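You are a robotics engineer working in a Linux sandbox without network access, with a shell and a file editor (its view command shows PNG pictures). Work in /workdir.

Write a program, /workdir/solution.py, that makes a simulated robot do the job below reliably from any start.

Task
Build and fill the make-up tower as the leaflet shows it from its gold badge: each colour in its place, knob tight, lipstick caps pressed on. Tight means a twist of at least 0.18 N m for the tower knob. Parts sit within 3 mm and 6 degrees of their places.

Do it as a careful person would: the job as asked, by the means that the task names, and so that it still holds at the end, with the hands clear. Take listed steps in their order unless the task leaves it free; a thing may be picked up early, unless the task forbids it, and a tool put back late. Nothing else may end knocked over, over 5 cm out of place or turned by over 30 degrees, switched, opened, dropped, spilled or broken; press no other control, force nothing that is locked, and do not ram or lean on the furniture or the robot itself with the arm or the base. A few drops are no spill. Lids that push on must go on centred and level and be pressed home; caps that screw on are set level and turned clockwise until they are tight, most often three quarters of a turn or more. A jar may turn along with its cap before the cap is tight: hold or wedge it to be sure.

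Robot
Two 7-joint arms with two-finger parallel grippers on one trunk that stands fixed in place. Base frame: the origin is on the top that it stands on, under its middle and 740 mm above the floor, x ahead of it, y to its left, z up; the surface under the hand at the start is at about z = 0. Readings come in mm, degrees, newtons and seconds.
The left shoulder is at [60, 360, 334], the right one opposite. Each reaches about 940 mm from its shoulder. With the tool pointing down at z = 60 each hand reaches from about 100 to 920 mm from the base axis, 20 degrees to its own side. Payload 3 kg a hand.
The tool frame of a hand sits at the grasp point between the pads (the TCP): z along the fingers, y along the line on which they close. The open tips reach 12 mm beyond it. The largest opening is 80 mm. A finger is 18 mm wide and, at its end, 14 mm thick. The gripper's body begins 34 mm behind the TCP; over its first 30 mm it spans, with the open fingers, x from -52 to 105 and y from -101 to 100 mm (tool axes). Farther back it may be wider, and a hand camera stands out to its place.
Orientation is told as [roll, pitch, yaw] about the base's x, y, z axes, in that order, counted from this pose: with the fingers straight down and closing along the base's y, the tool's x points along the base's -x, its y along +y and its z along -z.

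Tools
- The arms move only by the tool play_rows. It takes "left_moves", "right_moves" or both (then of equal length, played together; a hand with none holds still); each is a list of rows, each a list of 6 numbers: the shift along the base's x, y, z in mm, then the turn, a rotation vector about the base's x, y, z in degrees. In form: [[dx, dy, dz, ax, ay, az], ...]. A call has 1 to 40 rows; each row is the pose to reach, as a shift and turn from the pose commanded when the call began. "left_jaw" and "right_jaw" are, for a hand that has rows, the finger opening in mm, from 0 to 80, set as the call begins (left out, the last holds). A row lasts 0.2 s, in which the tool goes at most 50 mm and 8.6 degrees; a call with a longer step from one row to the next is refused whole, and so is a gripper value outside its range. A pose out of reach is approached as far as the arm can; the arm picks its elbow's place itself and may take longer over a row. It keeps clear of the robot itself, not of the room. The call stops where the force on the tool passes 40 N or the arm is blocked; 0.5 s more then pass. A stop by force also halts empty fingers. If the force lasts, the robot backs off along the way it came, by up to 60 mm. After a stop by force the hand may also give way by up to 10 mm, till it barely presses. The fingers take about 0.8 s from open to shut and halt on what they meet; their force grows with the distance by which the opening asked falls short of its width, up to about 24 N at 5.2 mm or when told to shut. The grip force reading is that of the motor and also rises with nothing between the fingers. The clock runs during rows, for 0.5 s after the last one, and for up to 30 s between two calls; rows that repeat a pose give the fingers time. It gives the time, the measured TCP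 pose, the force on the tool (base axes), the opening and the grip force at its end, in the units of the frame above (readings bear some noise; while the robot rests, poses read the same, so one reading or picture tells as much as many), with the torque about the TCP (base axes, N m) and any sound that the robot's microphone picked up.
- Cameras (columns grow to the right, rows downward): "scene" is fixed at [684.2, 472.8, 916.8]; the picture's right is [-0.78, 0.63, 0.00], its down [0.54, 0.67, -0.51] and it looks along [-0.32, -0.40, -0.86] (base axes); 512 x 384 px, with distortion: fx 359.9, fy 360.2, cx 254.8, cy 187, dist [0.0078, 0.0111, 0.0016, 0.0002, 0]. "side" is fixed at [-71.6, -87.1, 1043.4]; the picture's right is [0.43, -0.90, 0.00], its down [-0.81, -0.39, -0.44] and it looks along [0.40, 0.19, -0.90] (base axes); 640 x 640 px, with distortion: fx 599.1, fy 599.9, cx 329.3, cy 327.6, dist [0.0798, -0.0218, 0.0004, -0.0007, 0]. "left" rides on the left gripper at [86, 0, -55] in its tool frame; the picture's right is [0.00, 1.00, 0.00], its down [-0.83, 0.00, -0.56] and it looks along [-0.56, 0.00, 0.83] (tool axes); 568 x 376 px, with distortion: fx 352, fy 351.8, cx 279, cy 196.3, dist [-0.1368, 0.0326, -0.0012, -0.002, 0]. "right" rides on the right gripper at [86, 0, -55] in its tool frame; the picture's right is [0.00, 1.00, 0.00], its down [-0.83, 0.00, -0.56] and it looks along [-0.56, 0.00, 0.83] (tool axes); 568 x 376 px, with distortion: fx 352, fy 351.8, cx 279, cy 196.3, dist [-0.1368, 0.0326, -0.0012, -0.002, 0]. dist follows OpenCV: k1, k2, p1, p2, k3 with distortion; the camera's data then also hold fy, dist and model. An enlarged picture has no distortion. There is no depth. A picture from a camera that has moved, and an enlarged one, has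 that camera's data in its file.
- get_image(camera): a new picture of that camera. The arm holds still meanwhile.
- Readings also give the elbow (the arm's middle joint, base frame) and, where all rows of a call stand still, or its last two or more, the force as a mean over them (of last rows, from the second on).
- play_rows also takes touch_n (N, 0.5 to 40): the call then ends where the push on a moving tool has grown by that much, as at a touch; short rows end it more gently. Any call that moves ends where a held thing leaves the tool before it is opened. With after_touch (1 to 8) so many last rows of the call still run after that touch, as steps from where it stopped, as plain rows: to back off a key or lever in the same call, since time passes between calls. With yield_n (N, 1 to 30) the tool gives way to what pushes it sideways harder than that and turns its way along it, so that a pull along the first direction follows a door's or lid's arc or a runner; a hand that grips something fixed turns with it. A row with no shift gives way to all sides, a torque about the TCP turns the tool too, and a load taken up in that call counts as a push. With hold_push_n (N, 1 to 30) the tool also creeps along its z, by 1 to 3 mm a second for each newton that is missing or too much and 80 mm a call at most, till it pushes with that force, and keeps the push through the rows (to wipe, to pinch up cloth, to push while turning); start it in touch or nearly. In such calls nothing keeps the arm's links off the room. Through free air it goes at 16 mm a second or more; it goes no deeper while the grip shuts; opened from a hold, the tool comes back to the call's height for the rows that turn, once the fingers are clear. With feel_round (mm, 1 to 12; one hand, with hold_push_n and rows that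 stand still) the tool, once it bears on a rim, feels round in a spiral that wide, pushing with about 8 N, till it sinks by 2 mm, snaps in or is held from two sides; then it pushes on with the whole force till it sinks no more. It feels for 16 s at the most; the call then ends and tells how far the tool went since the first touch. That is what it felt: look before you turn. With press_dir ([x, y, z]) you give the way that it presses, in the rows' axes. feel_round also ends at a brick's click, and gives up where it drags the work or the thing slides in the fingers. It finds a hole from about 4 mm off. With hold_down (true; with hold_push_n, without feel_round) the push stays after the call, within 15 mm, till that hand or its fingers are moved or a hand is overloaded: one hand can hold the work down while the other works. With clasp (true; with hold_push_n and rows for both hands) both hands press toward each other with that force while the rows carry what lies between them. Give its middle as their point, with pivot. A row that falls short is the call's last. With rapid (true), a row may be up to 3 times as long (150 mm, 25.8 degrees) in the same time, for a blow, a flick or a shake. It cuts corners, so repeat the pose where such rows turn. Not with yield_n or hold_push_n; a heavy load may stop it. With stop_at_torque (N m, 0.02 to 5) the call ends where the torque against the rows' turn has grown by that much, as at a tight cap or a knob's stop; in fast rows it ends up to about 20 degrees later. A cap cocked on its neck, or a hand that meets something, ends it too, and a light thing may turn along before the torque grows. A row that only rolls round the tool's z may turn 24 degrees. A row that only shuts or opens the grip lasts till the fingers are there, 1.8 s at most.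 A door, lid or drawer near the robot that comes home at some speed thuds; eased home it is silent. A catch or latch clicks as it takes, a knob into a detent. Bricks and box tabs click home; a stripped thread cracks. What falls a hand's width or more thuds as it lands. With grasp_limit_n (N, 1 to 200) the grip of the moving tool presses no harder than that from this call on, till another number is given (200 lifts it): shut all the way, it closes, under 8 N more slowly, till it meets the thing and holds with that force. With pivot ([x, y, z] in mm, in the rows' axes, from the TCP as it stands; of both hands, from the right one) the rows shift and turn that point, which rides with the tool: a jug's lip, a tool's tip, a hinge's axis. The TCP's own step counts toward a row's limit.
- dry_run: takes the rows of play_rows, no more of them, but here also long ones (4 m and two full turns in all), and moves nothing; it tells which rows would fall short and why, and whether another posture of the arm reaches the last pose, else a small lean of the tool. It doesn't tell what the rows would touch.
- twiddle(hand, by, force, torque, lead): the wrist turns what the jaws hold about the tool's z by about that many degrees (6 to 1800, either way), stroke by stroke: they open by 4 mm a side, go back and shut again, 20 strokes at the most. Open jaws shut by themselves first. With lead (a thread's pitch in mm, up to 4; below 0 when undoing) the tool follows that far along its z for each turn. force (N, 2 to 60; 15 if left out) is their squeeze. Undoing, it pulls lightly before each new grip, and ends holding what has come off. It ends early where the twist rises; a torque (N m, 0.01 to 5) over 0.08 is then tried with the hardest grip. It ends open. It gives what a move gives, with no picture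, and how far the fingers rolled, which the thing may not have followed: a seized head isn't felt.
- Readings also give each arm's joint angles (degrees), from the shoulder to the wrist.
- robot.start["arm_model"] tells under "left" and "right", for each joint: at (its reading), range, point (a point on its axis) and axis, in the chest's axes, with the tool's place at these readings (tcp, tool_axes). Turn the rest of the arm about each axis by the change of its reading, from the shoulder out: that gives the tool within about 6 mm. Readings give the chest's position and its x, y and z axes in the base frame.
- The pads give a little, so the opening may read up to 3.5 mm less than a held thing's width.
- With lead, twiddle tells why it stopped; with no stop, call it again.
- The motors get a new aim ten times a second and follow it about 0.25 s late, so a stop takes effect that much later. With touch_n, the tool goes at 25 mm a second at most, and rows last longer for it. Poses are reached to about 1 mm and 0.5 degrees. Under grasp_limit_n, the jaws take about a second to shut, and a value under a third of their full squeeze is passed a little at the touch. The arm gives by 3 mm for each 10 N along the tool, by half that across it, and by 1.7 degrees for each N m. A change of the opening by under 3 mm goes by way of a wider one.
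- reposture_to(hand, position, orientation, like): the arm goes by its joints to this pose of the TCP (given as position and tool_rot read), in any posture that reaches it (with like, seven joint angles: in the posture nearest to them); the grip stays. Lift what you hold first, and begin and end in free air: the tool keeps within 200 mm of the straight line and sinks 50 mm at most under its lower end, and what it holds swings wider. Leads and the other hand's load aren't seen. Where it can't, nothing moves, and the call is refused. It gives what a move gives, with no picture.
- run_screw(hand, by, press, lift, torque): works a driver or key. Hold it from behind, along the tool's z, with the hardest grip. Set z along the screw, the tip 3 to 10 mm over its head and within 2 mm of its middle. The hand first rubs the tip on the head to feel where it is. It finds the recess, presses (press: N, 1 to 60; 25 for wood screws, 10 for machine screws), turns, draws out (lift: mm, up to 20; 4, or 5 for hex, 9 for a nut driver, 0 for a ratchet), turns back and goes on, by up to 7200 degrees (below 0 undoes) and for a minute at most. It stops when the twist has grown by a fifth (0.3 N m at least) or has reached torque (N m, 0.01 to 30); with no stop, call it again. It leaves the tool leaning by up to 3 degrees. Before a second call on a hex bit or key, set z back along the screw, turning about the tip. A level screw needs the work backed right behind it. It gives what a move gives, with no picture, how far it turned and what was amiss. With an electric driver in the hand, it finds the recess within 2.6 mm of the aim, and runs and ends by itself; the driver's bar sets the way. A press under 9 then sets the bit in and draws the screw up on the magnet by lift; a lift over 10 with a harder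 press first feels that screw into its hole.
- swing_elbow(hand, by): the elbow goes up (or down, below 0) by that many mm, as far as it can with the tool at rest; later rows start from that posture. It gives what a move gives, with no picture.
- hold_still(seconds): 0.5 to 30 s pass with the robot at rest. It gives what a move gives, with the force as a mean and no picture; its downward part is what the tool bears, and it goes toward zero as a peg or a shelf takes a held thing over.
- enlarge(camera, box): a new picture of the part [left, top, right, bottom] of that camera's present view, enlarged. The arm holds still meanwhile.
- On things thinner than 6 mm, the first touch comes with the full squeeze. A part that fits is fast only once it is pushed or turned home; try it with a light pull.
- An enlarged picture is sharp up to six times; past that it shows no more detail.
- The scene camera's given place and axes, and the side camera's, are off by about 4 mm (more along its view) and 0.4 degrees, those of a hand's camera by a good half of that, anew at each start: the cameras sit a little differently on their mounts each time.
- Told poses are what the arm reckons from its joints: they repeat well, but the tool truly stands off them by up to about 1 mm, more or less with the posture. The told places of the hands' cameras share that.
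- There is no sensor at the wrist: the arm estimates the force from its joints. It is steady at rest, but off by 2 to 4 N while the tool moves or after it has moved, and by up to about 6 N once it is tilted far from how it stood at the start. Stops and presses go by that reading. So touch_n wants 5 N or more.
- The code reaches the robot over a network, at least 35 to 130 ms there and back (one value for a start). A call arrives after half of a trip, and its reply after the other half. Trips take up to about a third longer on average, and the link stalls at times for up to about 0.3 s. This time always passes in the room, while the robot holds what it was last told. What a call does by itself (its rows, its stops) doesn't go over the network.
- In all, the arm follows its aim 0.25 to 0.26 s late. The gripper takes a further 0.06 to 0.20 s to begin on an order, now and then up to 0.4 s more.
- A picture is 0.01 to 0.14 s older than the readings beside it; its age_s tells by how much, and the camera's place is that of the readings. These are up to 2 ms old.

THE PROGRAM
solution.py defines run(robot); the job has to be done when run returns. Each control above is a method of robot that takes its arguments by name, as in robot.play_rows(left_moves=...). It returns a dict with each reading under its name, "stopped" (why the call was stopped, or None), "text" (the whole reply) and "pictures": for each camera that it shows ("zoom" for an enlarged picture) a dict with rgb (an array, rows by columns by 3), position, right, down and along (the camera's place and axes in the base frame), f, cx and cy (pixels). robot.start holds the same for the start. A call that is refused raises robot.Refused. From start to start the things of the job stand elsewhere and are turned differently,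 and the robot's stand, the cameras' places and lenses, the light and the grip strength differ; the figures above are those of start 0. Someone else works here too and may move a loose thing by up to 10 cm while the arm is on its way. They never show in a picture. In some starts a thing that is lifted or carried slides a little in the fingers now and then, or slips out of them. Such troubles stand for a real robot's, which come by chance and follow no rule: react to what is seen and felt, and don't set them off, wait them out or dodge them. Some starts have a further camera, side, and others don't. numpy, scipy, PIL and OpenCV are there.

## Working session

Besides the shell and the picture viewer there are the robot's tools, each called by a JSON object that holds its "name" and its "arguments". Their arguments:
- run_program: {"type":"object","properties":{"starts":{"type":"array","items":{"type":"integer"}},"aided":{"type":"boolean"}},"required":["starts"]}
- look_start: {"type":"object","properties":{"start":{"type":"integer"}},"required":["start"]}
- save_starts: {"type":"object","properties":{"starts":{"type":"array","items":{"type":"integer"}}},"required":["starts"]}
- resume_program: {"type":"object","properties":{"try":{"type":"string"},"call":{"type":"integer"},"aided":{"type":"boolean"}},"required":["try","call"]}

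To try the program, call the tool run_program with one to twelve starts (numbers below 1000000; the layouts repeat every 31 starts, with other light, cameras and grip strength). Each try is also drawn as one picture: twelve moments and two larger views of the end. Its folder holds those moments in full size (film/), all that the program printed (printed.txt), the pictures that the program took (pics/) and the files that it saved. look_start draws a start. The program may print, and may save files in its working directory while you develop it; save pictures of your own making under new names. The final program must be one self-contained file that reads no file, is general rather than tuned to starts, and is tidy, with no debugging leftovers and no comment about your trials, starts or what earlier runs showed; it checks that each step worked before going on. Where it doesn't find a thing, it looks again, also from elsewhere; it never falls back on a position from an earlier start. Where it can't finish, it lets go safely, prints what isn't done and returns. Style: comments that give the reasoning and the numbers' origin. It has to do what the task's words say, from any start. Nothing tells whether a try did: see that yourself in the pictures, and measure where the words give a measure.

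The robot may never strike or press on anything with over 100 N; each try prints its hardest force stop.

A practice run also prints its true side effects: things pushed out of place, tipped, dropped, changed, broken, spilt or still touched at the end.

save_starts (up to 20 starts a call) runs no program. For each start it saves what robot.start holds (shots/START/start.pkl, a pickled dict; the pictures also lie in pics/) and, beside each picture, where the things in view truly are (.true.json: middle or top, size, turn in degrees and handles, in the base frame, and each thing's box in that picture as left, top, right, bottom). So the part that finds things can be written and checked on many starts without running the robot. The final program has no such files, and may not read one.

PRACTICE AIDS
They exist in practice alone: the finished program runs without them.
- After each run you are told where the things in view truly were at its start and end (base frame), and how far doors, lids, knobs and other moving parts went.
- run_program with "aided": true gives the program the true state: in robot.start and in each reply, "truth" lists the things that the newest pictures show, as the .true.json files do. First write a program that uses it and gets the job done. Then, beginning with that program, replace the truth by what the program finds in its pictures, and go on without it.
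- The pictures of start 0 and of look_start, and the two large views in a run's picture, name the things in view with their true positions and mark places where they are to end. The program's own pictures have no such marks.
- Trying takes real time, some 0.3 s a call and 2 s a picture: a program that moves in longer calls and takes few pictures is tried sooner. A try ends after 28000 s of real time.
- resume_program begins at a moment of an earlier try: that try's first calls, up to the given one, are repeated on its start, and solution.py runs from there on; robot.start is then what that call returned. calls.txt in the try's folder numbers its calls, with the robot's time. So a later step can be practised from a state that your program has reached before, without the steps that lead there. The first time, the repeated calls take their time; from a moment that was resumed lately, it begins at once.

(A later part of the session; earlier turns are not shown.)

```bash
cd /workdir; cat src/g_job.py
```

```text
# ---------------------------------------------------------------- building the tower

def grip(height, lean, x=0.0, yaw=0.0):
    """The tool pose that has the middle of the pads at this height of a thing."""
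    return tool_pose((x, 0, height), yaw, lean) @ shift(z=-PAD)


def round_grips(standing, lying, length=None, leans=()):
    """The grips on a round thing, at these heights, when it stands, lies or is on its head.

    A slanted grip turns a fallen thing up. Near the table the hand may lean by 35 degrees toward its camera
    and by 60 away from it. An upright grip, also one from end to end, gets a thing out of a tight spot.
    """
    def shallow(height, leans):
        return [grip(height, lean, 3.5 * np.sign(lean)) for lean in leans]

    by_ends = [shift(z=length / 2) @ turn(x=side) @ grip(3.5, 0) for side in (90, -90)] if length else []
    return ([grip(standing, lean) for lean in (*LEANS, *leans)],
            [*shallow(lying, (56, 62, 70, -35, -45, -55)), *shallow(lying - 8, (90, -90)), *shallow(8, (90, -90)),
             *by_ends],
            shallow(7, (146, -122)) if length else [])


def by_edges(height, yaw, lean):
    """A grip on a fin that lies flat, with the lower edges of the fingertips just off the table."""
    return (shift(z=height) @ turn(x=-90) @ tool_pose((0, 0, -0.9), yaw, lean) @ shift(9 * np.sign(lean), 0, -12))


def turns(count):
    return np.array([turn(z=360 * k / count) for k in range(count)])


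SLIDE = 18.0  # a thing that slides further than this is out of the pads
LEANS = (0, 15, -15, 30, -30, 45, -45, 60)
FLAT_GRIPS = [*[by_edges(46, -90 * np.sign(lean), lean) for lean in (45, -18, -24, -30)],
              by_edges(27.5, 90, 0), by_edges(27.5, 0, 0)]
# The grips on a thing for each way to rest, its widths between the pads along its axes, the turns that leave
# it the same, how far over its seat it first meets the tower, and below which height it is past every rim.
# A part that has slid down in the fingers stops that much higher.
Handling = namedtuple("Handling", "grips widths places entry inside")
HANDLING = {
    "fin": Handling(([grip(40, lean, 0, yaw) for yaw in (0, 90) for lean in LEANS], FLAT_GRIPS, []), (68, 3, 55),
                    np.r_[turns(2), turns(2) @ on_its_head(55)[0]], 54, SLIDE),
    # Held by a socket and sticking out sideways, the tray leaves half of the camera's view free.
    "tray": Handling(([grip(16 + 0.1 * abs(lean), lean, SOCKET, yaw) for lean in LEANS for yaw in (90, 270)], [], []),
                     (27.8, 27.8), turns(4), 20, 16),
    "knob": Handling(round_grips(27, 27, 36), (26, 26, 36), turns(24), 10, 3),
    "cap": Handling(round_grips(23, 25, 37), (20.6, 20.6, 37), turns(24), 30, 14),
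    **{colour: Handling(round_grips(29, 27, 33, (22, -22)), (39.2, 39.2, 33), turns(24), 5, SLIDE) for colour in POTS},
    **{colour: Handling(round_grips(27, 29), (20, 20), turns(24), 16, 12) for colour in LIPSTICKS},
}


def width_in(kind, held_by):
    """The width of a thing between the pads. The tower's post is held over its corners."""
    return 36.8 if kind == "base" else HANDLING[kind].widths[np.abs(held_by[:3, 1]).argmax()]


# The tower is moved by its post, gripped between the fins: just off the table, or over all that stands on it.
POST_GRIPS = np.array([grip(60, lean, 0, yaw) for lean in (0, 15, -15, 30) for yaw in (45, 135, 225, 315)])
SKIM, OVER_ALL = 8.0, 72.0
MIDDLE = np.array([390.0, 0.0])  # of the space that both hands reach well

# One way to be at a thing: `place` is the turn of the thing that the grip counts from, `way` the way out.
Visit = namedtuple("Visit", "cost hand grip way opening place")
Plan = namedtuple("Plan", "cost thing start end")
UP = np.array([0.0, 0.0, 1.0])
TOUCH = 7.0  # N; the force reading wanders by up to 4 N while the arm moves
HOME = 2.5  # a part that is felt within this height of its place is in it
TIGHT = 0.18  # N m


class Job(Scene):

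    # ------------------------------------------------------------ choosing grips

    def visits(self, hand, thing, pose, grips, picking):
        """For each grip, the best way to be at the thing, which has this pose, or None."""
        places = HANDLING[thing.kind].places
        # A thing that leans is drawn out along its own axis.
        up, best = pose[:3, 2] * np.sign(pose[2, 2]) if abs(pose[2, 2]) > 0.85 else UP, []
        for held_by in grips:
            tools, found = pose @ places @ held_by, None
            for margin, slanted in ((14, False), (14, True), (8, False), (8, True)) if picking else ((4, False),):
                ways = -tools[:, :3, 2] if slanted else np.tile(up, (len(tools), 1))
                # From straight above, a steeply leaning hand would have the thing behind its own fingers.
                sensible = ways[:, 2] < 0.99 if slanted else tools[:, 2, 0] < 0.6 + (not picking)
                sensible &= (ways[:, 2] > 0.45) & (tools[:, 2, 2] < -0.2)
                sensible &= np.abs(tools[:, 2, 1]) < 0.1 + np.linalg.norm(up[:2])  # the pads stay level, if it does
                if not sensible.any() or found and found.cost < 3:
                    continue
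                opening, costs = min(width_in(thing.kind, held_by) + margin, 80), np.full(len(tools), np.inf)
                costs[sensible] = self.costs(hand, tools[sensible], ways[sensible], opening, thing)
                costs += 0.3 * slanted + picking * (14 - margin) / 6
                costs += Rotation.from_matrix(tools[:, :3, :3] @ DOWN[:3, :3]).magnitude() / 9
                if (cost := costs.min()) < (found.cost if found else np.inf):
                    found = Visit(cost, hand, held_by, ways[costs.argmin()], opening, places[costs.argmin()])
            best.append(found)
        return best

    def visit_with_load(self, hand, pose):
        return self.visits(hand, hand.load, pose, [inverse(hand.held)], False)[0]

    def plan(self, things, place):
        """The best way to take one of the things to the place in one grip, or None."""
        plans = []
        for hand, thing in itertools.product(self.hands, things):
            grips = HANDLING[thing.kind].grips[round(slant(thing.pose) / 90)]
            ends = [end for end in self.visits(hand, thing, place, grips, False) if end]
            for start, end in zip(self.visits(hand, thing, thing.pose, [end.grip for end in ends], True), ends):
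                if start:
                    plans.append(Plan(start.cost + end.cost + slant(start.grip @ DOWN) / 15, thing, start, end))
        return min(plans, key=lambda plan: plan.cost, default=None)

    def spots(self, thing):
        """Free places to put a thing: standing, and lying in four directions. Both hands reach the middle."""
        points = np.array([(x, y, 10) for x in range(200, 560, 20) for y in range(-400, 401, 20)], float)
        room, poses = clearance(points[:, None], np.zeros(1), self.others(thing), 150), []
        for k in np.argsort(np.linalg.norm(points[:, :2] - MIDDLE, axis=1) / 8 - room):
            if room[k] > 70 and len(poses) < 8 and all(apart(pose, shift(*points[k])) > 110 for pose in poses):
                poses.append(shift(*points[k, :2]))
        sides = FALLEN.get(thing.kind, [[]])[0][::11][:4] if self.has_fallen(thing) else []
        lying = [pose @ side for pose in poses[:4] for side in sides]
        if thing.kind == "fin":  # it topples on the table more often than not, so the rack's grooves come first
            grooves = [rack.pose @ groove for rack in self.all("fin rack") for groove in GROOVES]
            poses = [*[pose for pose in grooves if all(apart(pose, fin.pose) > 17 for fin in self.all("fin") if fin.on)],
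                     *[pose @ turn(z=90 * k) for pose in poses[:4] for k in (0, 1)]]
        return poses + lying

    def has_fallen(self, thing):
        """Whether a thing lies or is on its head, or was so when the hand took it."""
        held = [hand.held for hand in self.hands if hand.load is thing]
        return slant(held[0] @ DOWN) > 33 if held else slant(thing.pose) > 45

    def stops(self, thing, place):
        """Yields spots from which a thing can be taken to the place, and then those that lead to such a spot."""
        spots, near, far = self.spots(thing), [], []
        for spot in spots:
            if self.plan([Thing(thing.kind, spot)], place):
                near.append(spot)
                yield spot
            else:
                far.append(spot)
        yield from (spot for spot in far if lies(spot) and any(self.plan([Thing(thing.kind, spot)], goal) for goal in near[:4]))

    # ------------------------------------------------------------ taking, holding and letting go

    def fetch(self, seat):
        """Picks up a thing for the seat, or else one that is in its way, and tells with which hand."""
        def place():
            return anchor.pose @ seat.offset

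        def directly():
            # Under the tray the post can't be gripped, so by then the knob has to be in a hand's reach.
            return (seat.kind != "tray" or self.stroke()) and self.plan(things, place())

        def by_a_spot():
            return next(filter(None, (self.plan(things, spot) for spot in self.stops(things[0], place()))), None)

        def by_clearing():
            if not things[0].on and not self.examine(things[0]):
                return None
            gaps = {thing: apart(thing.pose, things[0].pose) for thing in self.things
                    if thing.kind in HANDLING and not thing.on and thing not in things}
            return next(filter(None, (self.plan([thing], spot) for thing in sorted(gaps, key=gaps.get) if gaps[thing] < 130
                                      for spot in self.spots(thing) if apart(spot, things[0].pose) > 130)), None)

        anchor, = self.all(seat.anchor)
        while not (things := [thing for thing in self.all(seat.kind) if thing.root() is not self.base]):
            self.look_for(seat.kind)
        things = [thing for thing in things if apart(thing.pose, place()) < 15] or things  # that one is in the way
        for planner, lift in ((directly, SKIM), (by_a_spot, SKIM), (directly, OVER_ALL), (by_a_spot, OVER_ALL),
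                              (by_clearing, 0)):
            if plan := planner() or lift and anchor is self.base and self.move_tower(planner, lift) and planner():
                break
        else:
            self.refused.clear()
            raise Lost(things[0], "can't be gripped")  # what seems out of reach may be a look-alike
        _, thing, start, end = plan
        note("plan", planner.__name__, seat.kind, start.hand.name, thing.pose, slant(start.grip @ DOWN), start.cost, end.cost, start.opening, start.way)
        if planner is directly:
            tool = place() @ end.place @ end.grip
            self.way_to(end.hand, shift(z=HOVER) @ tool, [tool])
        hand = start.hand
        self.grasp(thing, start)
        # The pads have put it in their middle.
        held = inverse(hand.aim) @ thing.pose @ start.place
        held[1, 3] -= (held @ start.grip)[1, 3]
        hand.load, hand.held, hand.tries, thing.on = thing, held, 0, None
        hand.line(shift(*HOVER * start.way) @ hand.aim, step=20)
        return hand

    def grasp(self, thing, visit):
        """Comes down to the thing with two more looks at it, and shuts the fingers on it."""
        hand, width = visit.hand, width_in(thing.kind, visit.grip)

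        def tool(height=0.0):
            return shift(*height * visit.way) @ thing.pose @ visit.place @ visit.grip

        # A fin shows little edge-on, so the first look at it is from beside.
        self.go(hand, tool(HOVER) @ shift(y=35 * (width < 5)), [tool(HOVER / 2), tool()])
        pictures, leaning = [hand.look()], slant(thing.pose)
        self.confirm(thing, pictures, 12)
        if abs(slant(thing.pose) - leaning) > 3:
            raise OutOfReach("it leans")  # so the grip is chosen anew
        hand.line(tool(52), jaw=visit.opening)
        pictures.append(hand.look())
        self.confirm(thing, pictures, 2)
        touched = hand.line(tool(), step=5, touch_n=TOUCH + 1)
        if not touched:
            hand.jaws(0, grasp_limit_n=200)
        note("grasp", touched, hand.width, difference(tool(), hand.pose), hand.force)
        # The pads give, so that the opening reads up to 3.5 less than the width.
        if touched or not max(EMPTY, width - 3.5) < hand.width < width + 1.5:
            self.refused.append((hand, tool()))  # if it is there after all, another grip may do better
            hand.jaws(visit.opening)
            hand.line(tool(HOVER), step=15)
            raise Lost(thing)

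    def let_go(self, hand, opening):
        hand.jaws(opening)
        hand.line(shift(z=HOVER) @ hand.aim, step=15)

    def release(self, hand):
        """Lets go of the load. A light thing may cling to a pad, so the fingers open wide and then feel for it."""
        thing, hand.load = hand.load, None
        way = np.array([shift(z=z) @ hand.aim for z in (0, 10, 22, 36, 55)])
        openings = np.minimum(width_in(thing.kind, inverse(hand.held)) + np.array([20, 14, 10, 7, 4]), 80)
        self.let_go(hand, next((o for o in openings if self.gaps(way, o, thing).min() > 2.5), openings[-1]))
        hand.jaws(0, grasp_limit_n=200)
        note("released", hand.width)
        if hand.width > EMPTY:
            hand.load = thing
            raise Trouble(f"the {NAMES.get(thing.kind, thing.kind)} clings to the fingers")
        return thing

    def put_in_rack(self, hand, pose, visit):
        """Tells whether a fin went into this groove. It has 1 mm to spare a side, so it is tried to both sides too."""
        rack, = self.all("fin rack")
        groove = inverse(rack.pose) @ pose
        for across in (0, 1.6, -1.6):
            if self.insert(hand, rack, groove @ shift(y=across), visit) is not None:
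                fin = self.release(hand)
                fin.pose, fin.on = rack.pose @ groove, rack
                return True
        return False

    def set_aside(self, hand, place=None):
        """Puts the load down, at a spot from where it can be taken to the place anew."""
        for pose in itertools.chain(() if place is None else self.stops(hand.load, place), self.spots(hand.load)):
            if not (visit := self.visit_with_load(hand, pose)):
                continue
            if hand.load.kind != "fin" or pose[2, 3] < 3:
                break
            with suppress(OutOfReach):
                if hand.tries < 9 and self.put_in_rack(hand, pose, visit):
                    return
        else:
            raise Trouble("there is no room to put it down")
        pose = pose @ visit.place
        self.go(hand, shift(z=HOVER) @ pose @ visit.grip, [pose @ visit.grip])
        hand.line(shift(z=30) @ pose @ visit.grip)
        hand.line(shift(z=-3) @ pose @ visit.grip, step=3, touch_n=TOUCH)
        note("aside", difference(pose @ visit.grip, hand.pose))
        hand.jaws(0, grasp_limit_n=2)  # in a light grip it settles on the table before it is on its own
        self.release(hand).pose = pose

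    def better_place(self, lift):
        """The shift that brings the tower nearest to the middle, when it is carried at this height; or None."""
        start, others = self.base.pose[:3, 3] + 10 * UP, self.whole(self.base)[1]
        shifts = disc(160, 10) if lift == SKIM else disc(700, 20)
        ways = start + shifts[:, None] * np.linspace(0, 1, 15)[:, None]
        # The rim should keep 25 from all things that it doesn't pass over, or as much as it has now.
        room = clearance(ways[:, :, None], np.zeros(1), [solid for solid in others if top(solid) > lift], 112)
        free, spots = room.min(1) >= room[0, 0] - 1, ways[:, -1]
        if lift > SKIM:
            free &= clearance(spots[:, None], np.zeros(1), others, 112) > 100
            free &= (np.abs(spots[:, :2] - MIDDLE) < (140, 350)).all(1)
        costs = np.linalg.norm(spots[:, :2] - MIDDLE, axis=1).clip(60) + np.linalg.norm(shifts, axis=1) / 3
        return shifts[free][costs[free].argmin()] if free.any() else None

    def move_tower(self, serves, lift):
        """Takes the tower by its post to a better place and turns it, if `serves` then finds a plan."""
        base, start, options = self.base, self.base.pose, []
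        if (way := self.better_place(lift)) is None:
            return False
        for angle in (0, 45, -45, 90, -90, 135, -135):
            path = [shift(z=lift) @ nudged(start, share * np.r_[way, 0, 0, angle]) for share in np.linspace(0, 1, 5)]
            path = np.array([start, *path, shift(z=-lift) @ path[-1]])
            costs = np.zeros((2, len(POST_GRIPS)))
            for pose in path:
                self.move(base, pose)
                costs += [self.costs(hand, pose @ POST_GRIPS, np.tile(UP, (len(POST_GRIPS), 1)), 44, base)
                          for hand in self.hands]
            plan = np.isfinite(costs).any() and serves()
            self.move(base, start)
            for (h, k), cost in np.ndenumerate(costs):
                arm, tools = self.hands[h].arm, path @ POST_GRIPS[k]
                if plan and cost < np.inf and np.abs(np.diff(arm.solve(tools, arm.seeds(tools))[0][:, 6])).max() < 90:
                    cost = cost / len(path) + plan.cost + abs(angle) / 60 + slant(POST_GRIPS[k] @ DOWN) / 15
                    options.append((cost, self.hands[h], POST_GRIPS[k], tools))
        if not options:
            return False
        cost, hand, held_by, tools = min(options, key=lambda option: option[0])
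        note("TOWER", hand.name, cost, lift, start, tools[-1] @ inverse(held_by), slant(held_by @ DOWN))
        self.way_to(hand, shift(z=HOVER) @ tools[0], paced(tools))
        self.grasp(base, Visit(cost, hand, held_by, UP, 46, np.eye(4)))
        stopped = hand.line(shift(z=lift) @ hand.aim, *tools[2:-1], step=15)
        self.move(base, shift(z=-lift) @ hand.aim @ inverse(held_by))
        hand.line(shift(z=-1) @ base.pose @ held_by, step=3, touch_n=TOUCH + 3)
        self.let_go(hand, 46)
        note("moved", stopped, base.pose)
        self.confirm(base, [hand.look()], 12)
        return True

    def orient(self, pictures):
        """Tells whether the badge is found. It may face where no camera gets to, so if not, the base is turned."""
        def turned():
            return abs(difference(before, self.base.pose)[5]) > 80 and Plan(0, self.base, None, None)

        if self.find_badge(pictures):
            return True
        before = self.base.pose
        pictures.clear()
        if not self.move_tower(turned, SKIM) and not self.move_tower(turned, OVER_ALL):
            raise Trouble("the badge wasn't found")
        return False

    # ------------------------------------------------------------ fitting

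    def insert(self, hand, anchor, offset, visit):
        """Lowers the load into its seat. Tells how high over it the hand stopped, or None if it didn't go in."""
        kind, handling = hand.load.kind, HANDLING[hand.load.kind]
        if anchor.kind == "fin rack":  # its grooves are 12 deep
            handling = handling._replace(entry=12, inside=9)

        def tool(height, out=0.0):
            return anchor.pose @ offset @ shift(out, 0, height) @ visit.place @ inverse(hand.held)

        # A fin has 1 mm to spare at each end. It passes the post's top a little outward, and then leans
        # on the post to pass the rim, which it meets 12 over its seat.
        stages = [(handling.entry + 3, 0)]
        if kind == "fin" and anchor is self.base:
            stages = [(57, 2.5), (34, 2.5), (31, -1), (8, -0.7)]
        self.go(hand, tool(handling.entry + 50), [tool(0)])
        hand.tries += 1
        pictures = [hand.look()]
        self.confirm(anchor, pictures, 12)
        hand.line(tool(handling.entry + 22, stages[0][1]))
        pictures.append(hand.look())
        self.confirm(anchor, pictures, 2)
        touched = hand.line(*[tool(*stage) for stage in stages], tool(-2.5), step=3, touch_n=TOUCH)
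        note("down", bool(touched), difference(tool(0), hand.pose), hand.force, hand.heard)
        if (height := hand.pose[2, 3] - tool(0)[2, 3]) < handling.inside:
            return height
        hand.line(shift(z=handling.entry + 25) @ hand.aim, step=8)
        return None

    def press_home(self, hand, thing):
        """Presses on a thing from above with the fingertips, and tells how far its top is over its height."""
        tips = carried(hand.aim, [(x, 0, 12) for x in (-9, 0, 9)])
        # An upright hand presses with the middle of its tips, a leaning one with their lower edge.
        tip = tips[tips[:, 2].argmin() if slant(hand.aim @ DOWN) > 5 else 1]
        down = shift(*np.r_[thing.pose[:2, 3], max(map(top, thing.solids()))] - tip) @ hand.aim
        hand.line(shift(z=SLIDE + 8) @ down, jaw=50 * (thing.kind == "tray"))  # on two sockets, lest it tip
        hand.line(shift(z=-6) @ down, step=3, touch_n=TOUCH + 4)  # a cap snaps on at about 5 N
        height = hand.pose[2, 3] - down[2, 3]
        note("pressed", thing.kind, height, hand.heard)
        hand.line(shift(z=45) @ down, step=15)
        return height

    def shown(self, thing, picture):
        """Whether the picture shows the thing in its seat."""
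        if thing.kind != "tray":
            self.confirm(thing.on, [picture], 12)
        pose, score = self.locate(thing, [picture], 2, 3)
        return score > 0.6 * SOUGHT[thing.kind].least and apart(pose, thing.pose) < 3

    def check(self, hand, thing, height):
        """Whether a thing that was let go so high over its seat is in it. What isn't there at all is lost."""
        pictures = [hand.look()]
        if thing.kind in LIPSTICKS or thing.kind == "knob":  # one is soft, the other stands loose
            pictures = itertools.chain(pictures, itertools.islice(self.views_round(thing.pose, 260), 3))
            height = 0 if any(self.shown(thing, picture) for picture in pictures) else -np.inf
        elif not self.shown(thing, pictures[0]) or height > HOME or thing.kind == "cap":
            height = self.press_home(hand, thing)
        if height < -HOME:
            raise Lost(thing)
        if height > HOME:
            thing.pose, thing.on = shift(z=height) @ thing.pose, None
        return height <= HOME

    def install(self, seat):
        """Fills the seat, unless an earlier attempt did, and tells whether the part is in it."""
        anchor, = self.all(seat.anchor)
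        if any(thing.on is anchor and apart(thing.pose, anchor.pose @ seat.offset) < 5 for thing in self.all(seat.kind)):
            return True
        hand = next((hand for hand in self.hands if hand.load), None) or self.fetch(seat)
        if hand.load.kind != seat.kind:
            self.set_aside(hand)
            return False
        while hand.tries < 2 and (visit := self.visit_with_load(hand, anchor.pose @ seat.offset)):
            if (height := self.insert(hand, anchor, seat.offset, visit)) is not None:
                thing = self.release(hand)
                thing.pose, thing.on = anchor.pose @ seat.offset, anchor
                return self.check(hand, thing, height)
        note("ASIDE")
        thing, tried = hand.load, hand.tries
        self.set_aside(hand, anchor.pose @ seat.offset)
        if tried and thing.kind == "cap":
            self.find_mouth(thing)
        return False

    # ------------------------------------------------------------ tightening the knob

    def at_knob(self, yaw, height=0.0):
        """The tool pose on the knob's head. The fingertips are then 6 over the tray's sockets."""
        return shift(*self.base.pose[:3, 3]) @ tool_pose((0, 0, 110 + height), yaw)

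    def stroke(self):
        """The hand, and the yaws from and to which it can turn the knob clockwise in one grip; or None."""
        yaws, best = np.arange(360, -361, -15), (74, None)
        tools = np.array([self.at_knob(yaw) for yaw in yaws])
        for hand in self.hands:
            free = self.costs(hand, tools, np.tile(UP, (len(tools), 1)), 38, *self.all("knob")) < 6
            rolls = hand.arm.solve(tools, hand.arm.seeds(tools))[0][:, 6]
            first = 0
            for k, yaw in enumerate(yaws):
                if not free[k] or not free[k - 1] or abs(rolls[k] - rolls[k - 1]) > 90:
                    first = k
                elif best[0] < yaws[first] - yaw <= 270:
                    best = yaws[first] - yaw, (hand, yaws[first], yaw)
        return best[1]

    def turn_knob(self, hand, yaws, step, **options):
        """Turns from yaw to yaw while pressing down. Tells the last yaw, if the pads slipped, and the mean torque.

        The table alone holds the tower against hardly more than the twist that is asked for, so the hand
        presses on it: by 3.5 mm, which is 12 N. Pads that slip round the knob also sink down on it.
        """
        def tool(yaw):  # the hand follows the thread's pitch of 1 mm
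            return self.at_knob(yaw, (yaw - yaws[0]) / 360 - depth)

        depth = 3.5
        hand.press([tool(yaws[0])])
        if hand.force[2] > 16:  # a folded arm is stiffer, and under such a push the pads would creep
            depth *= 11 / hand.force[2]
            hand.press([tool(yaws[0])])
        give, torques = hand.pose[2, 3] - hand.aim[2, 3], []
        for start, end in zip(yaws, yaws[1:]):
            stopped = hand.press([tool(yaw) for yaw in spaced(start, end, step)], **options)
            slipped = bool(stopped) or hand.pose[2, 3] - hand.aim[2, 3] < 0.72 * give
            torques.append(hand.torque[2])
            note("turned", yaws[0] - end, stopped and stopped[30:60], give, hand.pose[2, 3] - hand.aim[2, 3], hand.force[2], hand.torque[2], hand.heard)
            if stopped or slipped and options:
                break
        return end + (heading(hand.aim @ DOWN) - end + 20) % 360 - 20, slipped, np.mean(torques[len(torques) // 4:])

    def tighten(self, knob):
        """Turns the knob stroke by stroke till the pads slip, which they do at 0.3 to 0.5 N m.

        A slow turn with a new grip then has to make them slip again, and to show the twist that is asked for.
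        """
        if not (stroke := self.stroke()):
            raise Trouble("no hand can turn the knob")
        hand, first, last = stroke
        note("stroke", hand.name, first, last)
        self.go(hand, self.at_knob(first, 60), [self.at_knob(yaw) for yaw in spaced(first, last, 8)])
        pictures = [hand.look()]
        self.confirm(knob.on, pictures, 12)
        hand.line(self.at_knob(first, 30), jaw=38)
        self.confirm(knob.on, pictures + [hand.look()], 2)
        missed = hand.line(self.at_knob(first), step=5, touch_n=TOUCH + 1)
        turned, slipped, tight = 0, False, False
        while not tight and turned < 9 * 360:  # it takes a little over six turns
            idle = hand.steady_torque()[2] if slipped else None  # the reading has an offset
            if not missed:
                hand.jaws(0)
            if missed or not 22.5 < hand.width < 27.5:
                self.let_go(hand, 38)
                raise Lost(knob)
            if slipped:
                yaw, slipped, twist = self.turn_knob(hand, spaced(first, first - 42, 6), 2)
                tight = slipped and twist - idle > 1.1 * TIGHT
                note("twist", twist - idle, slipped)
            else:
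                yaw, slipped, _ = self.turn_knob(hand, spaced(first, last, 90), 12, stop_at_torque=0.25)
            turned += max(first - yaw, 200 * slipped)
            hand.play([self.at_knob(yaw)], 38)
            if not tight:
                hand.play([self.at_knob(angle) for angle in spaced(yaw, first, 22)])
        hand.line(shift(z=45) @ hand.aim, step=15)
        knob.pose = knob.on.pose @ shift(z=6)
        self.confirm(knob.on, [hand.look()], 12)
        if not tight:
            raise Trouble("the knob doesn't get tight")
        return True

    # ------------------------------------------------------------ the whole job

    def persist(self, step, *arguments):
        """Repeats a step till it has worked. A refused way costs no motion, so it counts for little."""
        patience, lost, reason = 12.0, None, "it doesn't go in"
        while patience > 0:
            try:
                if lost:
                    lost, thing = None, lost
                    self.find_again(thing)
                if step(*arguments):
                    return
                patience -= 1
            except self.setbacks as trouble:
                note("TROUBLE", repr(trouble))
                patience -= 0.2 if isinstance(trouble, OutOfReach) else 1
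                lost, reason = getattr(trouble, "thing", None), str(trouble)
        raise Trouble(reason)

    def build(self, steps):
        """Works through the steps, and takes each off the list when it is done."""
        if not self.base:
            self.persist(self.orient, self.survey())
        while steps:
            self.persist(self.install, steps[0])
            if steps[0].kind == "knob":
                self.persist(self.tighten, *self.all("knob"))
            steps.pop(0)
            note("DONE", len(STEPS) - len(steps))

    def withdraw(self):
        for hand in self.hands:
            with suppress(*self.setbacks):
                if hand.load:
                    self.set_aside(hand)
            with suppress(*self.setbacks):
                self.park(hand)


def run(robot):
    job, steps = Job(robot), list(STEPS)
    try:
        job.build(steps)
    except job.setbacks as trouble:
        print(f"Stopped: {trouble}. Not done:", ", ".join(NAMES.get(seat.kind, seat.kind) for seat in steps))
    else:
        print("The tower is built and filled.")
    job.withdraw()
```

```bash
cd /workdir; cat src/f_scene.py
```

```text
# ---------------------------------------------------------------- keeping track of the things

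class Thing:
    """Something on the table, in a hand, or on another thing: in the fin rack or in the tower."""

    def __init__(self, kind, pose, on=None):
        self.kind, self.pose, self.shape, self.on = kind, pose, SHAPES[kind], on

    def solids(self):
        return placed(self.pose, self.shape)

    def root(self):
        return self.on.root() if self.on else self


# What to look for, plain things first: each hides its part of the pictures from the later ones.
# `period` is the turn after which it looks the same; `least` lies between the matches of the thing
# itself and those of its look-alikes.
Sought = namedtuple("Sought", "count paint period least")
SOUGHT = {"tray": Sought(1, "white", 90, 0.25), "fin rack": Sought(1, "fin", 180, 0.25),
          "wooden rack": Sought(1, "wood", 180, 0.6), **{colour: Sought(1, colour, 0, 0.4) for colour in POTS[1:]},
          **{colour: Sought(1, colour, 0, 0.12) for colour in LIPSTICKS[::-1]},
          "knob": Sought(1, "gold", 0, 0.3), "cap": Sought(4, "gold", 0, 0.35), "black": Sought(1, "black", 0, 0.5),
          "fin": Sought(4, "fin", 180, 0.25), "base": Sought(1, "white", 90, 0.2)}
GROOVES = [shift(0, 34 * k, 4) for k in (-1.5, -0.5, 0.5, 1.5)]
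FULL_RACK = SHAPES["fin rack"] + [solid for groove in GROOVES for solid in placed(groove, SHAPES["fin"])]
# Camera position, yaw and lean for the left hand; with their mirror images they cover the table.
VIEWS = [((240, 420, 450), 0, 40), ((440, 350, 480), 0, 34), ((400, 30, 480), 0, 24),
         ((230, 110, 450), 0, 38), ((250, 170, 430), -10, 62)]
OTHER_VIEWS = [((420, 520, 430), 30, 30), ((480, 200, 430), 0, 10), ((330, 60, 400), -40, 34),
               ((200, 130, 380), 30, 55), ((260, 560, 400), -20, 40)]


def rests(kind):
    """Sets of poses in which a thing may rest on the table: standing, and after a fall."""
    return [[turn(z=yaw) for yaw in range(0, SOUGHT[kind].period or 1, 4)], *FALLEN.get(kind, [])]


def wall(side, width):
    """A wall may stand 125 beyond the table's end; 35 of that are kept spare."""
    return box((-2000, 2000), (side * (width + 90), side * 2000), (0, 2000))


class Scene:
    """The two hands and all that is known to be round them."""

    def __init__(self, robot):
        self.hands = [Hand(robot, name) for name in HANDS]
        self.things, self.base, self.setbacks = [], None, (Trouble, robot.Refused)
        self.walls = [wall(side, NARROWEST) for side in (-1, 1)]
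        self.refused, self.blocked = [], []  # hands and poses that didn't work out, or where something was in the way
        self.doubted = []  # things that weren't where they were thought to be

    def all(self, kind):
        return [thing for thing in self.things if thing.kind == kind]

    def others(self, *skipped):
        """The solids that stand on the table."""
        skipped = [*skipped, *[hand.load for hand in self.hands]]
        return [*POST, *[solid for hand in self.hands for solid in hand.arm.foot],
                *[solid for thing in self.things if thing not in skipped for solid in thing.solids()]]

    def other(self, hand):
        return self.hands[hand is self.hands[0]]

    # ------------------------------------------------------------ moving through free air

    def gaps(self, tools, opening, skipped):
        """How near the gripper comes to anything at each tool pose, up to 12."""
        balls = hand_balls(opening)
        centres = balls[:, :3] @ tools[..., :3, :3].swapaxes(-1, -2) + tools[..., None, :3, 3]
        return clearance(centres, balls[:, 3], [TABLE, *self.walls, *self.others(skipped)], 12)

    def costs(self, hand, tools, ways, opening, skipped=None):
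        """For each tool pose, how awkward it is to come down to it along its way; inf if it can't be done."""
        costs = np.full(len(tools), np.inf)
        stations = np.repeat(tools[:, None], 7, 1)
        stations[..., :3, 3] += np.array([0, 10, 22, 36, 55, HOVER, HOVER])[:, None] * ways[:, None]
        stations[:, -1, 2, 3] = np.maximum(stations[:, -1, 2, 3], TRAVEL)
        gaps, balls = self.gaps(stations, opening, skipped).min(1), hand_balls(opening)
        free = (gaps > 0.5) & (np.linalg.norm(tools[:, :2, 3] - hand.arm.shoulder[:2], axis=1) < 900)
        for other, tool in self.refused + self.blocked:
            free &= (other is not hand) | (np.abs(tools - tool)[:, :3].max(1) > [0.1, 0.1, 0.1, 8]).any(1)
        if free.any():
            poses = stations[free][:, [0, -2, -1]].reshape(-1, 4, 4)
            joints, reached = hand.arm.solve(poses, hand.arm.seeds(poses), 25)
            centres, radii = hand.arm.balls(joints, balls[balls[:, 3] > 20])
            tall = POST[-1:] + [solid for leaflet in self.all("leaflet") for solid in leaflet.solids()]
            room = np.min([clearance(centres[:, FOREARM:], radii[FOREARM:], self.other(hand).resting, 70) - 20,
                           clearance(centres[:, FOREARM:], radii[FOREARM:], tall, 50),
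                           clearance(centres[:, UPPER_ARM:], radii[UPPER_ARM:], self.walls, 70) - 10], 0)
            slack = np.where(reached & (room > 10), hand.arm.slack(joints), -np.inf).reshape(-1, 3).min(1)
            rolled = np.ptp(joints[:, 6].reshape(-1, 3), axis=1) > 90
            swung = np.abs(joints[:, 2]).reshape(-1, 3).max(1)  # the robot may swing its elbow the other way
            costs[free] = (10 / gaps[free] + np.maximum(20 - slack, 0) / 8 + np.where(rolled, np.inf, swung / 20)
                           + np.maximum(40 - room.reshape(-1, 3).min(1), 0) / 15)
        return costs

    def route(self, hand, goal):
        """Rows up, across and down to the goal, if there is a way."""
        arm, ends = hand.arm, np.array([raised(hand.aim), raised(goal)])
        # Detours lead through the open space before the shoulder, or up and away from the post at either end.
        poses = np.array([*ends, tool_pose((380, 280 * hand.side, 380), 0),
                          *[shift(x, 100 * hand.side, 150) @ pose for pose in ends for x in (0, 80)]])
        (start, end, home, *aside), reached = arm.solve(poses, arm.seeds(poses))
        start[6] += 360 * round((hand.joints[6] - start[6]) / 360)
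        vias = [[]] + [[np.r_[q, (start[6] + end[6]) * share / 2 + home[6] * (1 - share)]]
                       for q in (home[:6], (start + end + home)[:6] / 3) for share in (1, 0.5)]
        vias += [[np.r_[home[:6], start[6]], np.r_[home[:6], end[6]]], *np.array(aside)[reached[3:], None]]
        tall = POST + self.other(hand).bulk(self.other(hand).joints)
        solids, balls, links = self.others() + tall, hand_balls(80), len(arm.link_balls)
        step = 28 if hand.load else 45  # what slips out at speed flies far
        up, down, best = paced([hand.aim, ends[0]], step), paced([ends[1], goal], step), (-np.inf, [])
        for via in vias * int(reached[1]):
            # The tool goes as if the joints turned evenly, which keeps them in range.
            knots = [start, *via, end]
            joints = np.vstack([np.linspace(a, b, 40) for a, b in zip(knots, knots[1:])])
            across = paced([ends[0], *map(raised, arm.tool(joints[1:-1])), ends[1]], step)
            centres, radii = arm.balls(arm.track(hand.joints, up + across)[len(up) - 1:], balls)
            gaps = np.min([clearance(centres[:, links:], radii[links:], solids),
                           clearance(centres[:, FOREARM + 1:links], radii[FOREARM + 1:links], tall),
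                           clearance(centres[:, UPPER_ARM:], radii[UPPER_ARM:], self.walls) + 10], 0)
            # The ends may be close to something; the way between them should be no closer.
            spare = gaps.min() - min(25, gaps[0] - 2, gaps[-1] - 2)
            if spare > best[0] and gaps.min() > min(3, gaps[0] - 3):
                best = spare, up + across + down
            if best[0] >= 0:
                break
        return best[1]

    def way_to(self, hand, goal, then=()):
        """The rows to the goal, once the robot has agreed to them and to the further poses."""
        self.park(self.other(hand))
        if not hand.load and hand.twisted() > 75:
            self.park(hand)
        for first in (True, False):
            rows = self.route(hand, goal)
            if rows and hand.can_follow([*rows, *then]):
                return rows
            # It may still get there from its resting posture. With a load, that long way is the last resort.
            if not first or hand.load and rows or not self.park(hand):
                self.refused.append((hand, [goal, *then][-1]))
                raise OutOfReach(f"the {hand.name} hand has no way there")

    def go(self, hand, goal, then=()):
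        rows = self.way_to(hand, goal, then)
        hand.trail = [pose for pose in rows[::-1] if pose[2, 3] > TRAVEL - 1]
        stopped = hand.play(rows, None if hand.load else 80)
        if stopped or not hand.is_at(goal, 6):
            self.blocked.append((hand, [goal, *then][-1]))
            raise Trouble(f"the {hand.name} hand didn't arrive ({stopped})")

    def park(self, hand):
        """Brings a hand to its resting pose and posture, and tells whether it had to move."""
        if hand.is_at(hand.rest, 10) and hand.twisted() < 20:
            return False
        for retrace in (True, False):
            # Where the elbow would swing out to a wall, the hand only gets clear, and goes on joint by joint.
            if rows := self.route(hand, hand.rest) or self.route(hand, hand.clear):
                hand.play(rows)
                break
            # Out of a corner it gets by the way that it came.
            hand.play(paced([hand.aim, raised(hand.aim), *hand.trail]) if retrace else
                      paced([hand.aim, raised(hand.aim, 320)]))
        hand.trail = []
        if not hand.is_at(hand.rest, 10) or hand.twisted() >= 20:
            hand.untwist()
        return True

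    # ------------------------------------------------------------ looking

    def overview(self, hand, views):
        views = np.array([camera_at((x, y * hand.side, z), yaw * hand.side, lean) for (x, y, z), yaw, lean in views])
        pictures = []
        for view in views[np.isfinite(self.costs(hand, views, np.zeros((len(views), 3)), 80))]:
            with suppress(OutOfReach):
                self.go(hand, view)
                pictures.append(hand.look())
        return pictures

    def views_round(self, pose, height, suits=lambda eye: True):
        """Yields pictures of a place from ever new sides, for as long as they are asked for."""
        scales, yaws = np.array(list(itertools.product((1, 1.5), range(0, 360, 30)))).T
        views = np.array([shift(*pose[:2, 3]) @ turn(z=yaw) @ camera_at((-190 * scale, 0, height * scale), 0, 0)
                          for scale, yaw in zip(scales, yaws)])
        costs = np.array([self.costs(hand, views, np.zeros((len(views), 3)), 80) for hand in self.hands])
        costs[(costs > 4) | [not suits((view @ CAMERA)[:3, 3]) for view in views]] = np.inf
        costs += 6 * scales + [[9 * bool(hand.load)] for hand in self.hands]
        while np.isfinite(costs).any():
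            h, k = np.unravel_index(costs.argmin(), costs.shape)
            costs[h, k] = np.inf
            with suppress(OutOfReach):
                self.go(self.hands[h], views[k])
                angles = np.abs((yaws - yaws[k] + 180) % 360 - 180)
                costs += np.where(angles > 0, np.maximum(90 - angles, 0) / 15, np.inf)
                costs[1 - h] += 1
                yield self.hands[h].look()

    def ever_wider(self, pose):
        """Yields sets of pictures: round the place, if one is given, and then of the whole table."""
        if pose is not None:
            yield list(itertools.islice(self.views_round(pose, 320), 3))
        for views in (VIEWS, OTHER_VIEWS):
            yield [picture for hand in self.hands for picture in self.overview(hand, views)]

    def survey(self):
        """Finds the leaflet and the walls, which are in the arms' way, then the base and all loose things."""
        pictures = []
        for views in (VIEWS, OTHER_VIEWS):
            for hand in self.hands:
                new = self.overview(hand, views)
                if views is VIEWS:
                    hand.calibrate(new)
                pictures += new
            overview = Overview(pictures)
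            leaflet = overview.leaflet()
            self.things = [] if leaflet is None else [Thing("leaflet", leaflet)]
            self.walls = [wall(side, overview.width(side)) for side in (-1, 1)]
            # Another wall stands 180 behind the leaflet's foot.
            self.walls += [box((thing.pose[0, 3] + 145, 2000), (-2000, 2000), (0, 2000)) for thing in self.things]
            found = overview.find(SHAPES["base"][:2], "white", [np.eye(4)], self.others(), 3)
            note("base", leaflet, found)
            if self.things and found and found[0][0] > SOUGHT["base"].least:
                self.base = Thing("base", found[0][1])
                self.things.append(self.base)
                self.find_standing(pictures)
                return pictures
        raise Trouble("the base wasn't found" if self.things else "the leaflet wasn't found")

    def outfit(self, thing):
        """The shape of a thing with its fins or lipsticks, whose colours give sure edges, and all other solids."""
        parts = [thing] + [part for part in self.things if part.on is thing and part.kind in ("fin", *LIPSTICKS)]
        return [solid for part in parts for solid in placed(inverse(thing.pose), part.solids())], self.others(*parts)

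    def whole(self, root):
        """The shape of a thing with all that is on it, and all other solids."""
        parts = [thing for thing in self.things if thing.root() is root]
        return [solid for part in parts for solid in placed(inverse(root.pose), part.solids())], self.others(*parts)

    def find_badge(self, earlier):
        """Turns the base's frame to the badge, which is outside the rim in line with a slot. Tells if it was seen."""
        base, pose, pictures, found = self.base, self.base.pose, [], None
        shape, others = self.whole(base)
        patch = np.array([turn(z=angle)[:3, 0] * 88 + [0, 0, z] for angle in range(-7, 8, 2) for z in (8, 12, 16)])
        for picture in self.views_round(base.pose, 225):
            pictures.append(picture)
            if len(pictures) < 2:
                continue
            pose = fit(pictures, base.shape[:2], base.pose, others, reaches=(8, 4, 2))[0]
            pose = settle(pictures[-3:], shape, [pose @ turn(z=yaw) for yaw in range(-45, 45, 3)], 2, others, 2)
            gold = [[], [], [], []]
            for k, view in itertools.product(range(4), [*earlier, *pictures]):
                points = carried(pose @ turn(z=90 * k), patch)
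                shown = view.shows(points, others + placed(pose, shape))
                if unit(view.camera[:3, 3] - points[0]) @ (pose @ turn(z=90 * k))[:3, 0] > 0.2 and shown.mean() > 0.4:
                    gold[k].append(likeness(view.at(view.pixels(points[shown])[None]), "gold").mean())
            # The badge shows as 0.6 or more and the bare rim as next to nothing. A side that no picture
            # shows counts as between them, so that it is taken in the end if the other three are bare.
            scores = [max(side, default=0.3) for side in gold]
            note("badge", pose, scores, match(pictures, shape, pose, others))
            second, best = sorted(scores)[-2:]
            found = pose @ turn(z=90 * np.argmax(scores)) if best > second + 0.2 else None
            if found is not None and best > 0.5:
                break
        self.move(base, pose if found is None else found)
        return found is not None

    def candidates(self, overview, kind, rests):
        """Scores and poses of the likeliest places of one more such thing, the best first."""
        shape, paint = FULL_RACK if kind == "fin rack" else SHAPES[kind], SOUGHT[kind].paint
        tries = 10 if paint in ("gold", "black") else 4  # these have many look-alikes
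        found = [item for poses in rests for item in overview.find(shape, paint, poses, self.others(), tries)]
        return sorted(found, key=lambda item: -item[0])

    def is_new(self, kind, pose):
        known = [solid for thing in self.all(kind) for solid in thing.solids()]
        return clearance(carried(pose, [[0, 0, 18]]), np.zeros(1), known) > 5

    def find_standing(self, pictures):
        """Adds all the things that these pictures show standing on the table."""
        overview = Overview(pictures)
        for kind, sought in SOUGHT.items():
            found = self.candidates(overview, kind, rests(kind)[:1]) if len(self.all(kind)) < sought.count else []
            note(kind, found[:sought.count + 2])
            for score, pose in found:
                if score > sought.least and len(self.all(kind)) < sought.count and self.is_new(kind, pose):
                    self.things.append(Thing(kind, pose))
                    if kind == "fin rack":
                        self.things += [Thing("fin", pose @ groove, self.things[-1]) for groove in GROOVES]

    def examine(self, thing):
        """Whether two close looks from different sides bear out a thing on the table. They also tell how it rests."""
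        pictures, others = list(itertools.islice(self.views_round(thing.pose, 225), 2)), self.others(thing)
        spot = shift(*carried(thing.pose, [0, 0, height_of(thing.kind) / 2])[:2])
        found = [settle(pictures, thing.shape, [spot @ pose for pose in poses], 14, others, 2)
                 for poses in rests(thing.kind)]
        scores = [match(pictures, thing.shape, pose, others, SOUGHT[thing.kind].paint) or 0 for pose in found]
        note("examine", thing.kind, thing.pose, len(pictures), found, scores)
        thing.pose = found[np.argmax(scores)]
        return max(scores) > min(SOUGHT[thing.kind].least, 0.4) and self.is_new(thing.kind, thing.pose)

    def on_table(self, kind, pictures, tried):
        """One more thing of this kind, or None. Whatever might be it gets a close look, if it hasn't had one."""
        def promise(item):
            return item[0] - 0.15 * sum(thing.kind == kind and alike(thing.pose, item[1]) for thing in self.doubted)

        found = sorted(self.candidates(Overview(pictures), kind, rests(kind)), key=promise, reverse=True)
        note(kind, found[:4])
        for score, pose in found[:4]:
            if score > 0.7 * SOUGHT[kind].least and all(apart(pose, other) > 25 for other in tried):
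                tried.append(pose)
                if self.examine(thing := Thing(kind, pose)):
                    return thing
                self.doubted.append(Thing(kind, pose))
        return None

    def in_tower(self, kind, pictures):
        """A thing that has fallen into the tower, or None. It is sought at its seats and where its colour shows."""
        shape, others, paint = SHAPES[kind], self.others(), SOUGHT[kind].paint
        middle = shift(z=height_of(kind) / 2)
        places = [anchor.pose @ seat.offset @ middle for seat in STEPS for anchor in self.all(seat.anchor)
                  if seat.kind == kind and self.is_new(kind, anchor.pose @ seat.offset)]
        points = carried(self.base.pose, np.vstack([disc(80, 4) + [0, 0, z] for z in range(24, 130, 4)]))
        points = points[clearance(points[:, None], np.zeros(1), others, 10) > 4]
        votes = sum(picture.strange(points, paint, others) for picture in pictures)
        places.append(shift(*points[np.argmax(votes)]) @ turn(z=heading(self.base.pose)))
        found = [tumble(pictures, shape, place, middle, others) for place in places]
        scores = [match(pictures, shape, pose, others, paint) or 0 for pose in found]
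        note("in tower", kind, [inverse(self.base.pose) @ p for p in places], votes.max(), found, scores)
        return Thing(kind, found[np.argmax(scores)]) if max(scores) > 0.3 else None

    def look_for(self, kind, near=None):
        """Looks till one more thing of this kind is known: near a place, in the tower, and all over the table."""
        tried = []
        for number, pictures in enumerate(self.ever_wider(near)):
            thing = self.on_table(kind, pictures, tried)
            if not thing and number == 0:
                thing = self.in_tower(kind, list(itertools.islice(self.views_round(self.base.pose, 260), 3)))
            if thing:
                self.things.append(thing)
                return self.find_mouth(thing) if kind == "cap" else None
        raise Trouble(f"the {NAMES.get(kind, kind)} wasn't found")

    def find_mouth(self, cap):
        """Turns a cap's pose end for end, if need be. Its closed end is an even disc, its mouth is streaked."""
        def facing(eye):
            return unit(eye - carried(cap.pose, [0, 0, 18.5])) @ cap.pose[:3, 2]

        for picture in self.views_round(cap.pose, 225, lambda eye: abs(facing(eye)) > 0.5):
            cap.pose, score = self.locate(cap, [picture], 6)
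            closed = facing(picture.camera[:3, 3]) > 0
            points = carried(cap.pose, disc(6.5, 1) + [0, 0, 37 * closed])
            if score > SOUGHT["cap"].least and picture.shows(points, self.others(cap)).all():
                shades = picture.at(picture.pixels(points)[None]).mean(-1)
                note("mouth", cap.pose, closed, shades.std() / shades.mean())
                if closed == (shades.std() > 0.13 * shades.mean()):
                    cap.pose = cap.pose @ on_its_head(37)[0]
                return

    def follow(self, root, pictures):
        """Finds the tower or the fin rack, with all that is on it, up to 100 mm from its place. Tells if it did."""
        (shape, others), pose = self.whole(root), root.pose
        # What shows of it changes on the way, hence the steps.
        for radius, step, yaws in ((115, 5, range(-40, 41, 10)), (30, 3, range(-45, 46, 5))):
            pose = search(pictures, shape, [pose @ turn(z=yaw) for yaw in yaws], disc(radius, step), others, step)
        pose = settle(pictures, shape, [pose], 6, others)
        score = match(pictures, shape, pose, others) or 0
        note("again", root.kind, difference(root.pose, pose), score)
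        if score > SOUGHT[root.kind].least:
            self.move(root, pose)
        return score > SOUGHT[root.kind].least

    def find_again(self, lost):
        """Finds a thing that isn't where it was, by itself or with what it is on."""
        root = lost.root()
        if root.kind in ("base", "fin rack"):
            before = root.pose
            for pictures in self.ever_wider(root.pose):
                if self.follow(root, pictures := nearest(pictures, root.pose, 3)) or root is not self.base:
                    break
            else:
                raise Trouble("the tower wasn't found again")
            if root is self.base and np.abs(difference(before, root.pose)).max() > 5:
                self.find_badge(pictures)  # its four sides are alike
            sought = SOUGHT[lost.kind]
            score = match(pictures, lost.shape, lost.pose, self.others(lost), sought.paint) or 0
            note("still there", lost.kind, score)
            if lost is root or any(thing.on is lost for thing in self.things) or score > sought.least:
                return
        self.things.remove(lost)
        self.doubted.append(lost)
        self.look_for(lost.kind, lost.pose)

    def locate(self, thing, pictures, radius, rise=0.6, whole=False):
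        """The thing's pose near the known one, and how well the newest picture shows it there."""
        shape, others = self.whole(thing) if whole else self.outfit(thing)
        yaws = (0, -5, 5, -10, 10) if radius > 5 and (SOUGHT[thing.kind].period or lies(thing.pose)) else (0,)
        poses = [nudged(thing.pose, np.r_[np.zeros(5), yaw]) for yaw in yaws]
        in_groove = thing.on in self.all("fin rack")  # where a fin may lean by up to 10 degrees
        if in_groove and radius > 5:
            poses = [upright(pose) @ turn(x=lean) for pose in poses for lean in (0, -4, 4, -8, 8)]
        # The arm's own error in height, up to 1 mm, would shift what it sees aslant; so the height is fitted too.
        pose = settle(pictures, shape, poses, radius, others, 1.5, (10, 10, rise, 3 * in_groove, 0, 5))
        score = match(pictures[-1:], shape, pose, others, thing.kind != "fin rack" and SOUGHT[thing.kind].paint) or 0
        note("locate" if rise < 1 else "sits", thing.kind, difference(thing.pose, pose), score)
        pose[2, 3] = thing.pose[2, 3]
        return pose, score

    def confirm(self, thing, pictures, radius):
        """Brings the pose of a thing, or of the tower that it is part of, up to date."""
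        in_tower = thing.root() is self.base
        if in_tower and radius > 5:  # a white part by itself may also match when it is turned
            self.move(self.base, self.locate(self.base, pictures, radius, whole=True)[0])
        pose, score = self.locate(thing, pictures, 1 if in_tower else radius)
        self.move(thing, pose)
        # From straight above a thing matches less well, but there are no look-alikes to tell it from any more.
        least = min(SOUGHT[thing.kind].least * (1 if radius > 5 else 0.6), 0.3)
        if in_tower:
            # Even in the hand's shade the tower matches by 0.19, and at a wrong place by 0.11 at the most.
            shape, others = self.whole(self.base)
            score, least = match(pictures[-1:], shape, self.base.pose, others) or 0, 0.14
            note("tower", score)
        if score < least:
            raise Lost(thing)

    def move(self, thing, pose):
        """A fin has play in the rack; all else moves with what it is on, and what is on it."""
        change = pose @ inverse(thing.pose)
        for part in [thing] if thing.kind == "fin" else [t for t in self.things if t.root() is thing.root()]:
            part.pose = change @ part.pose
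```

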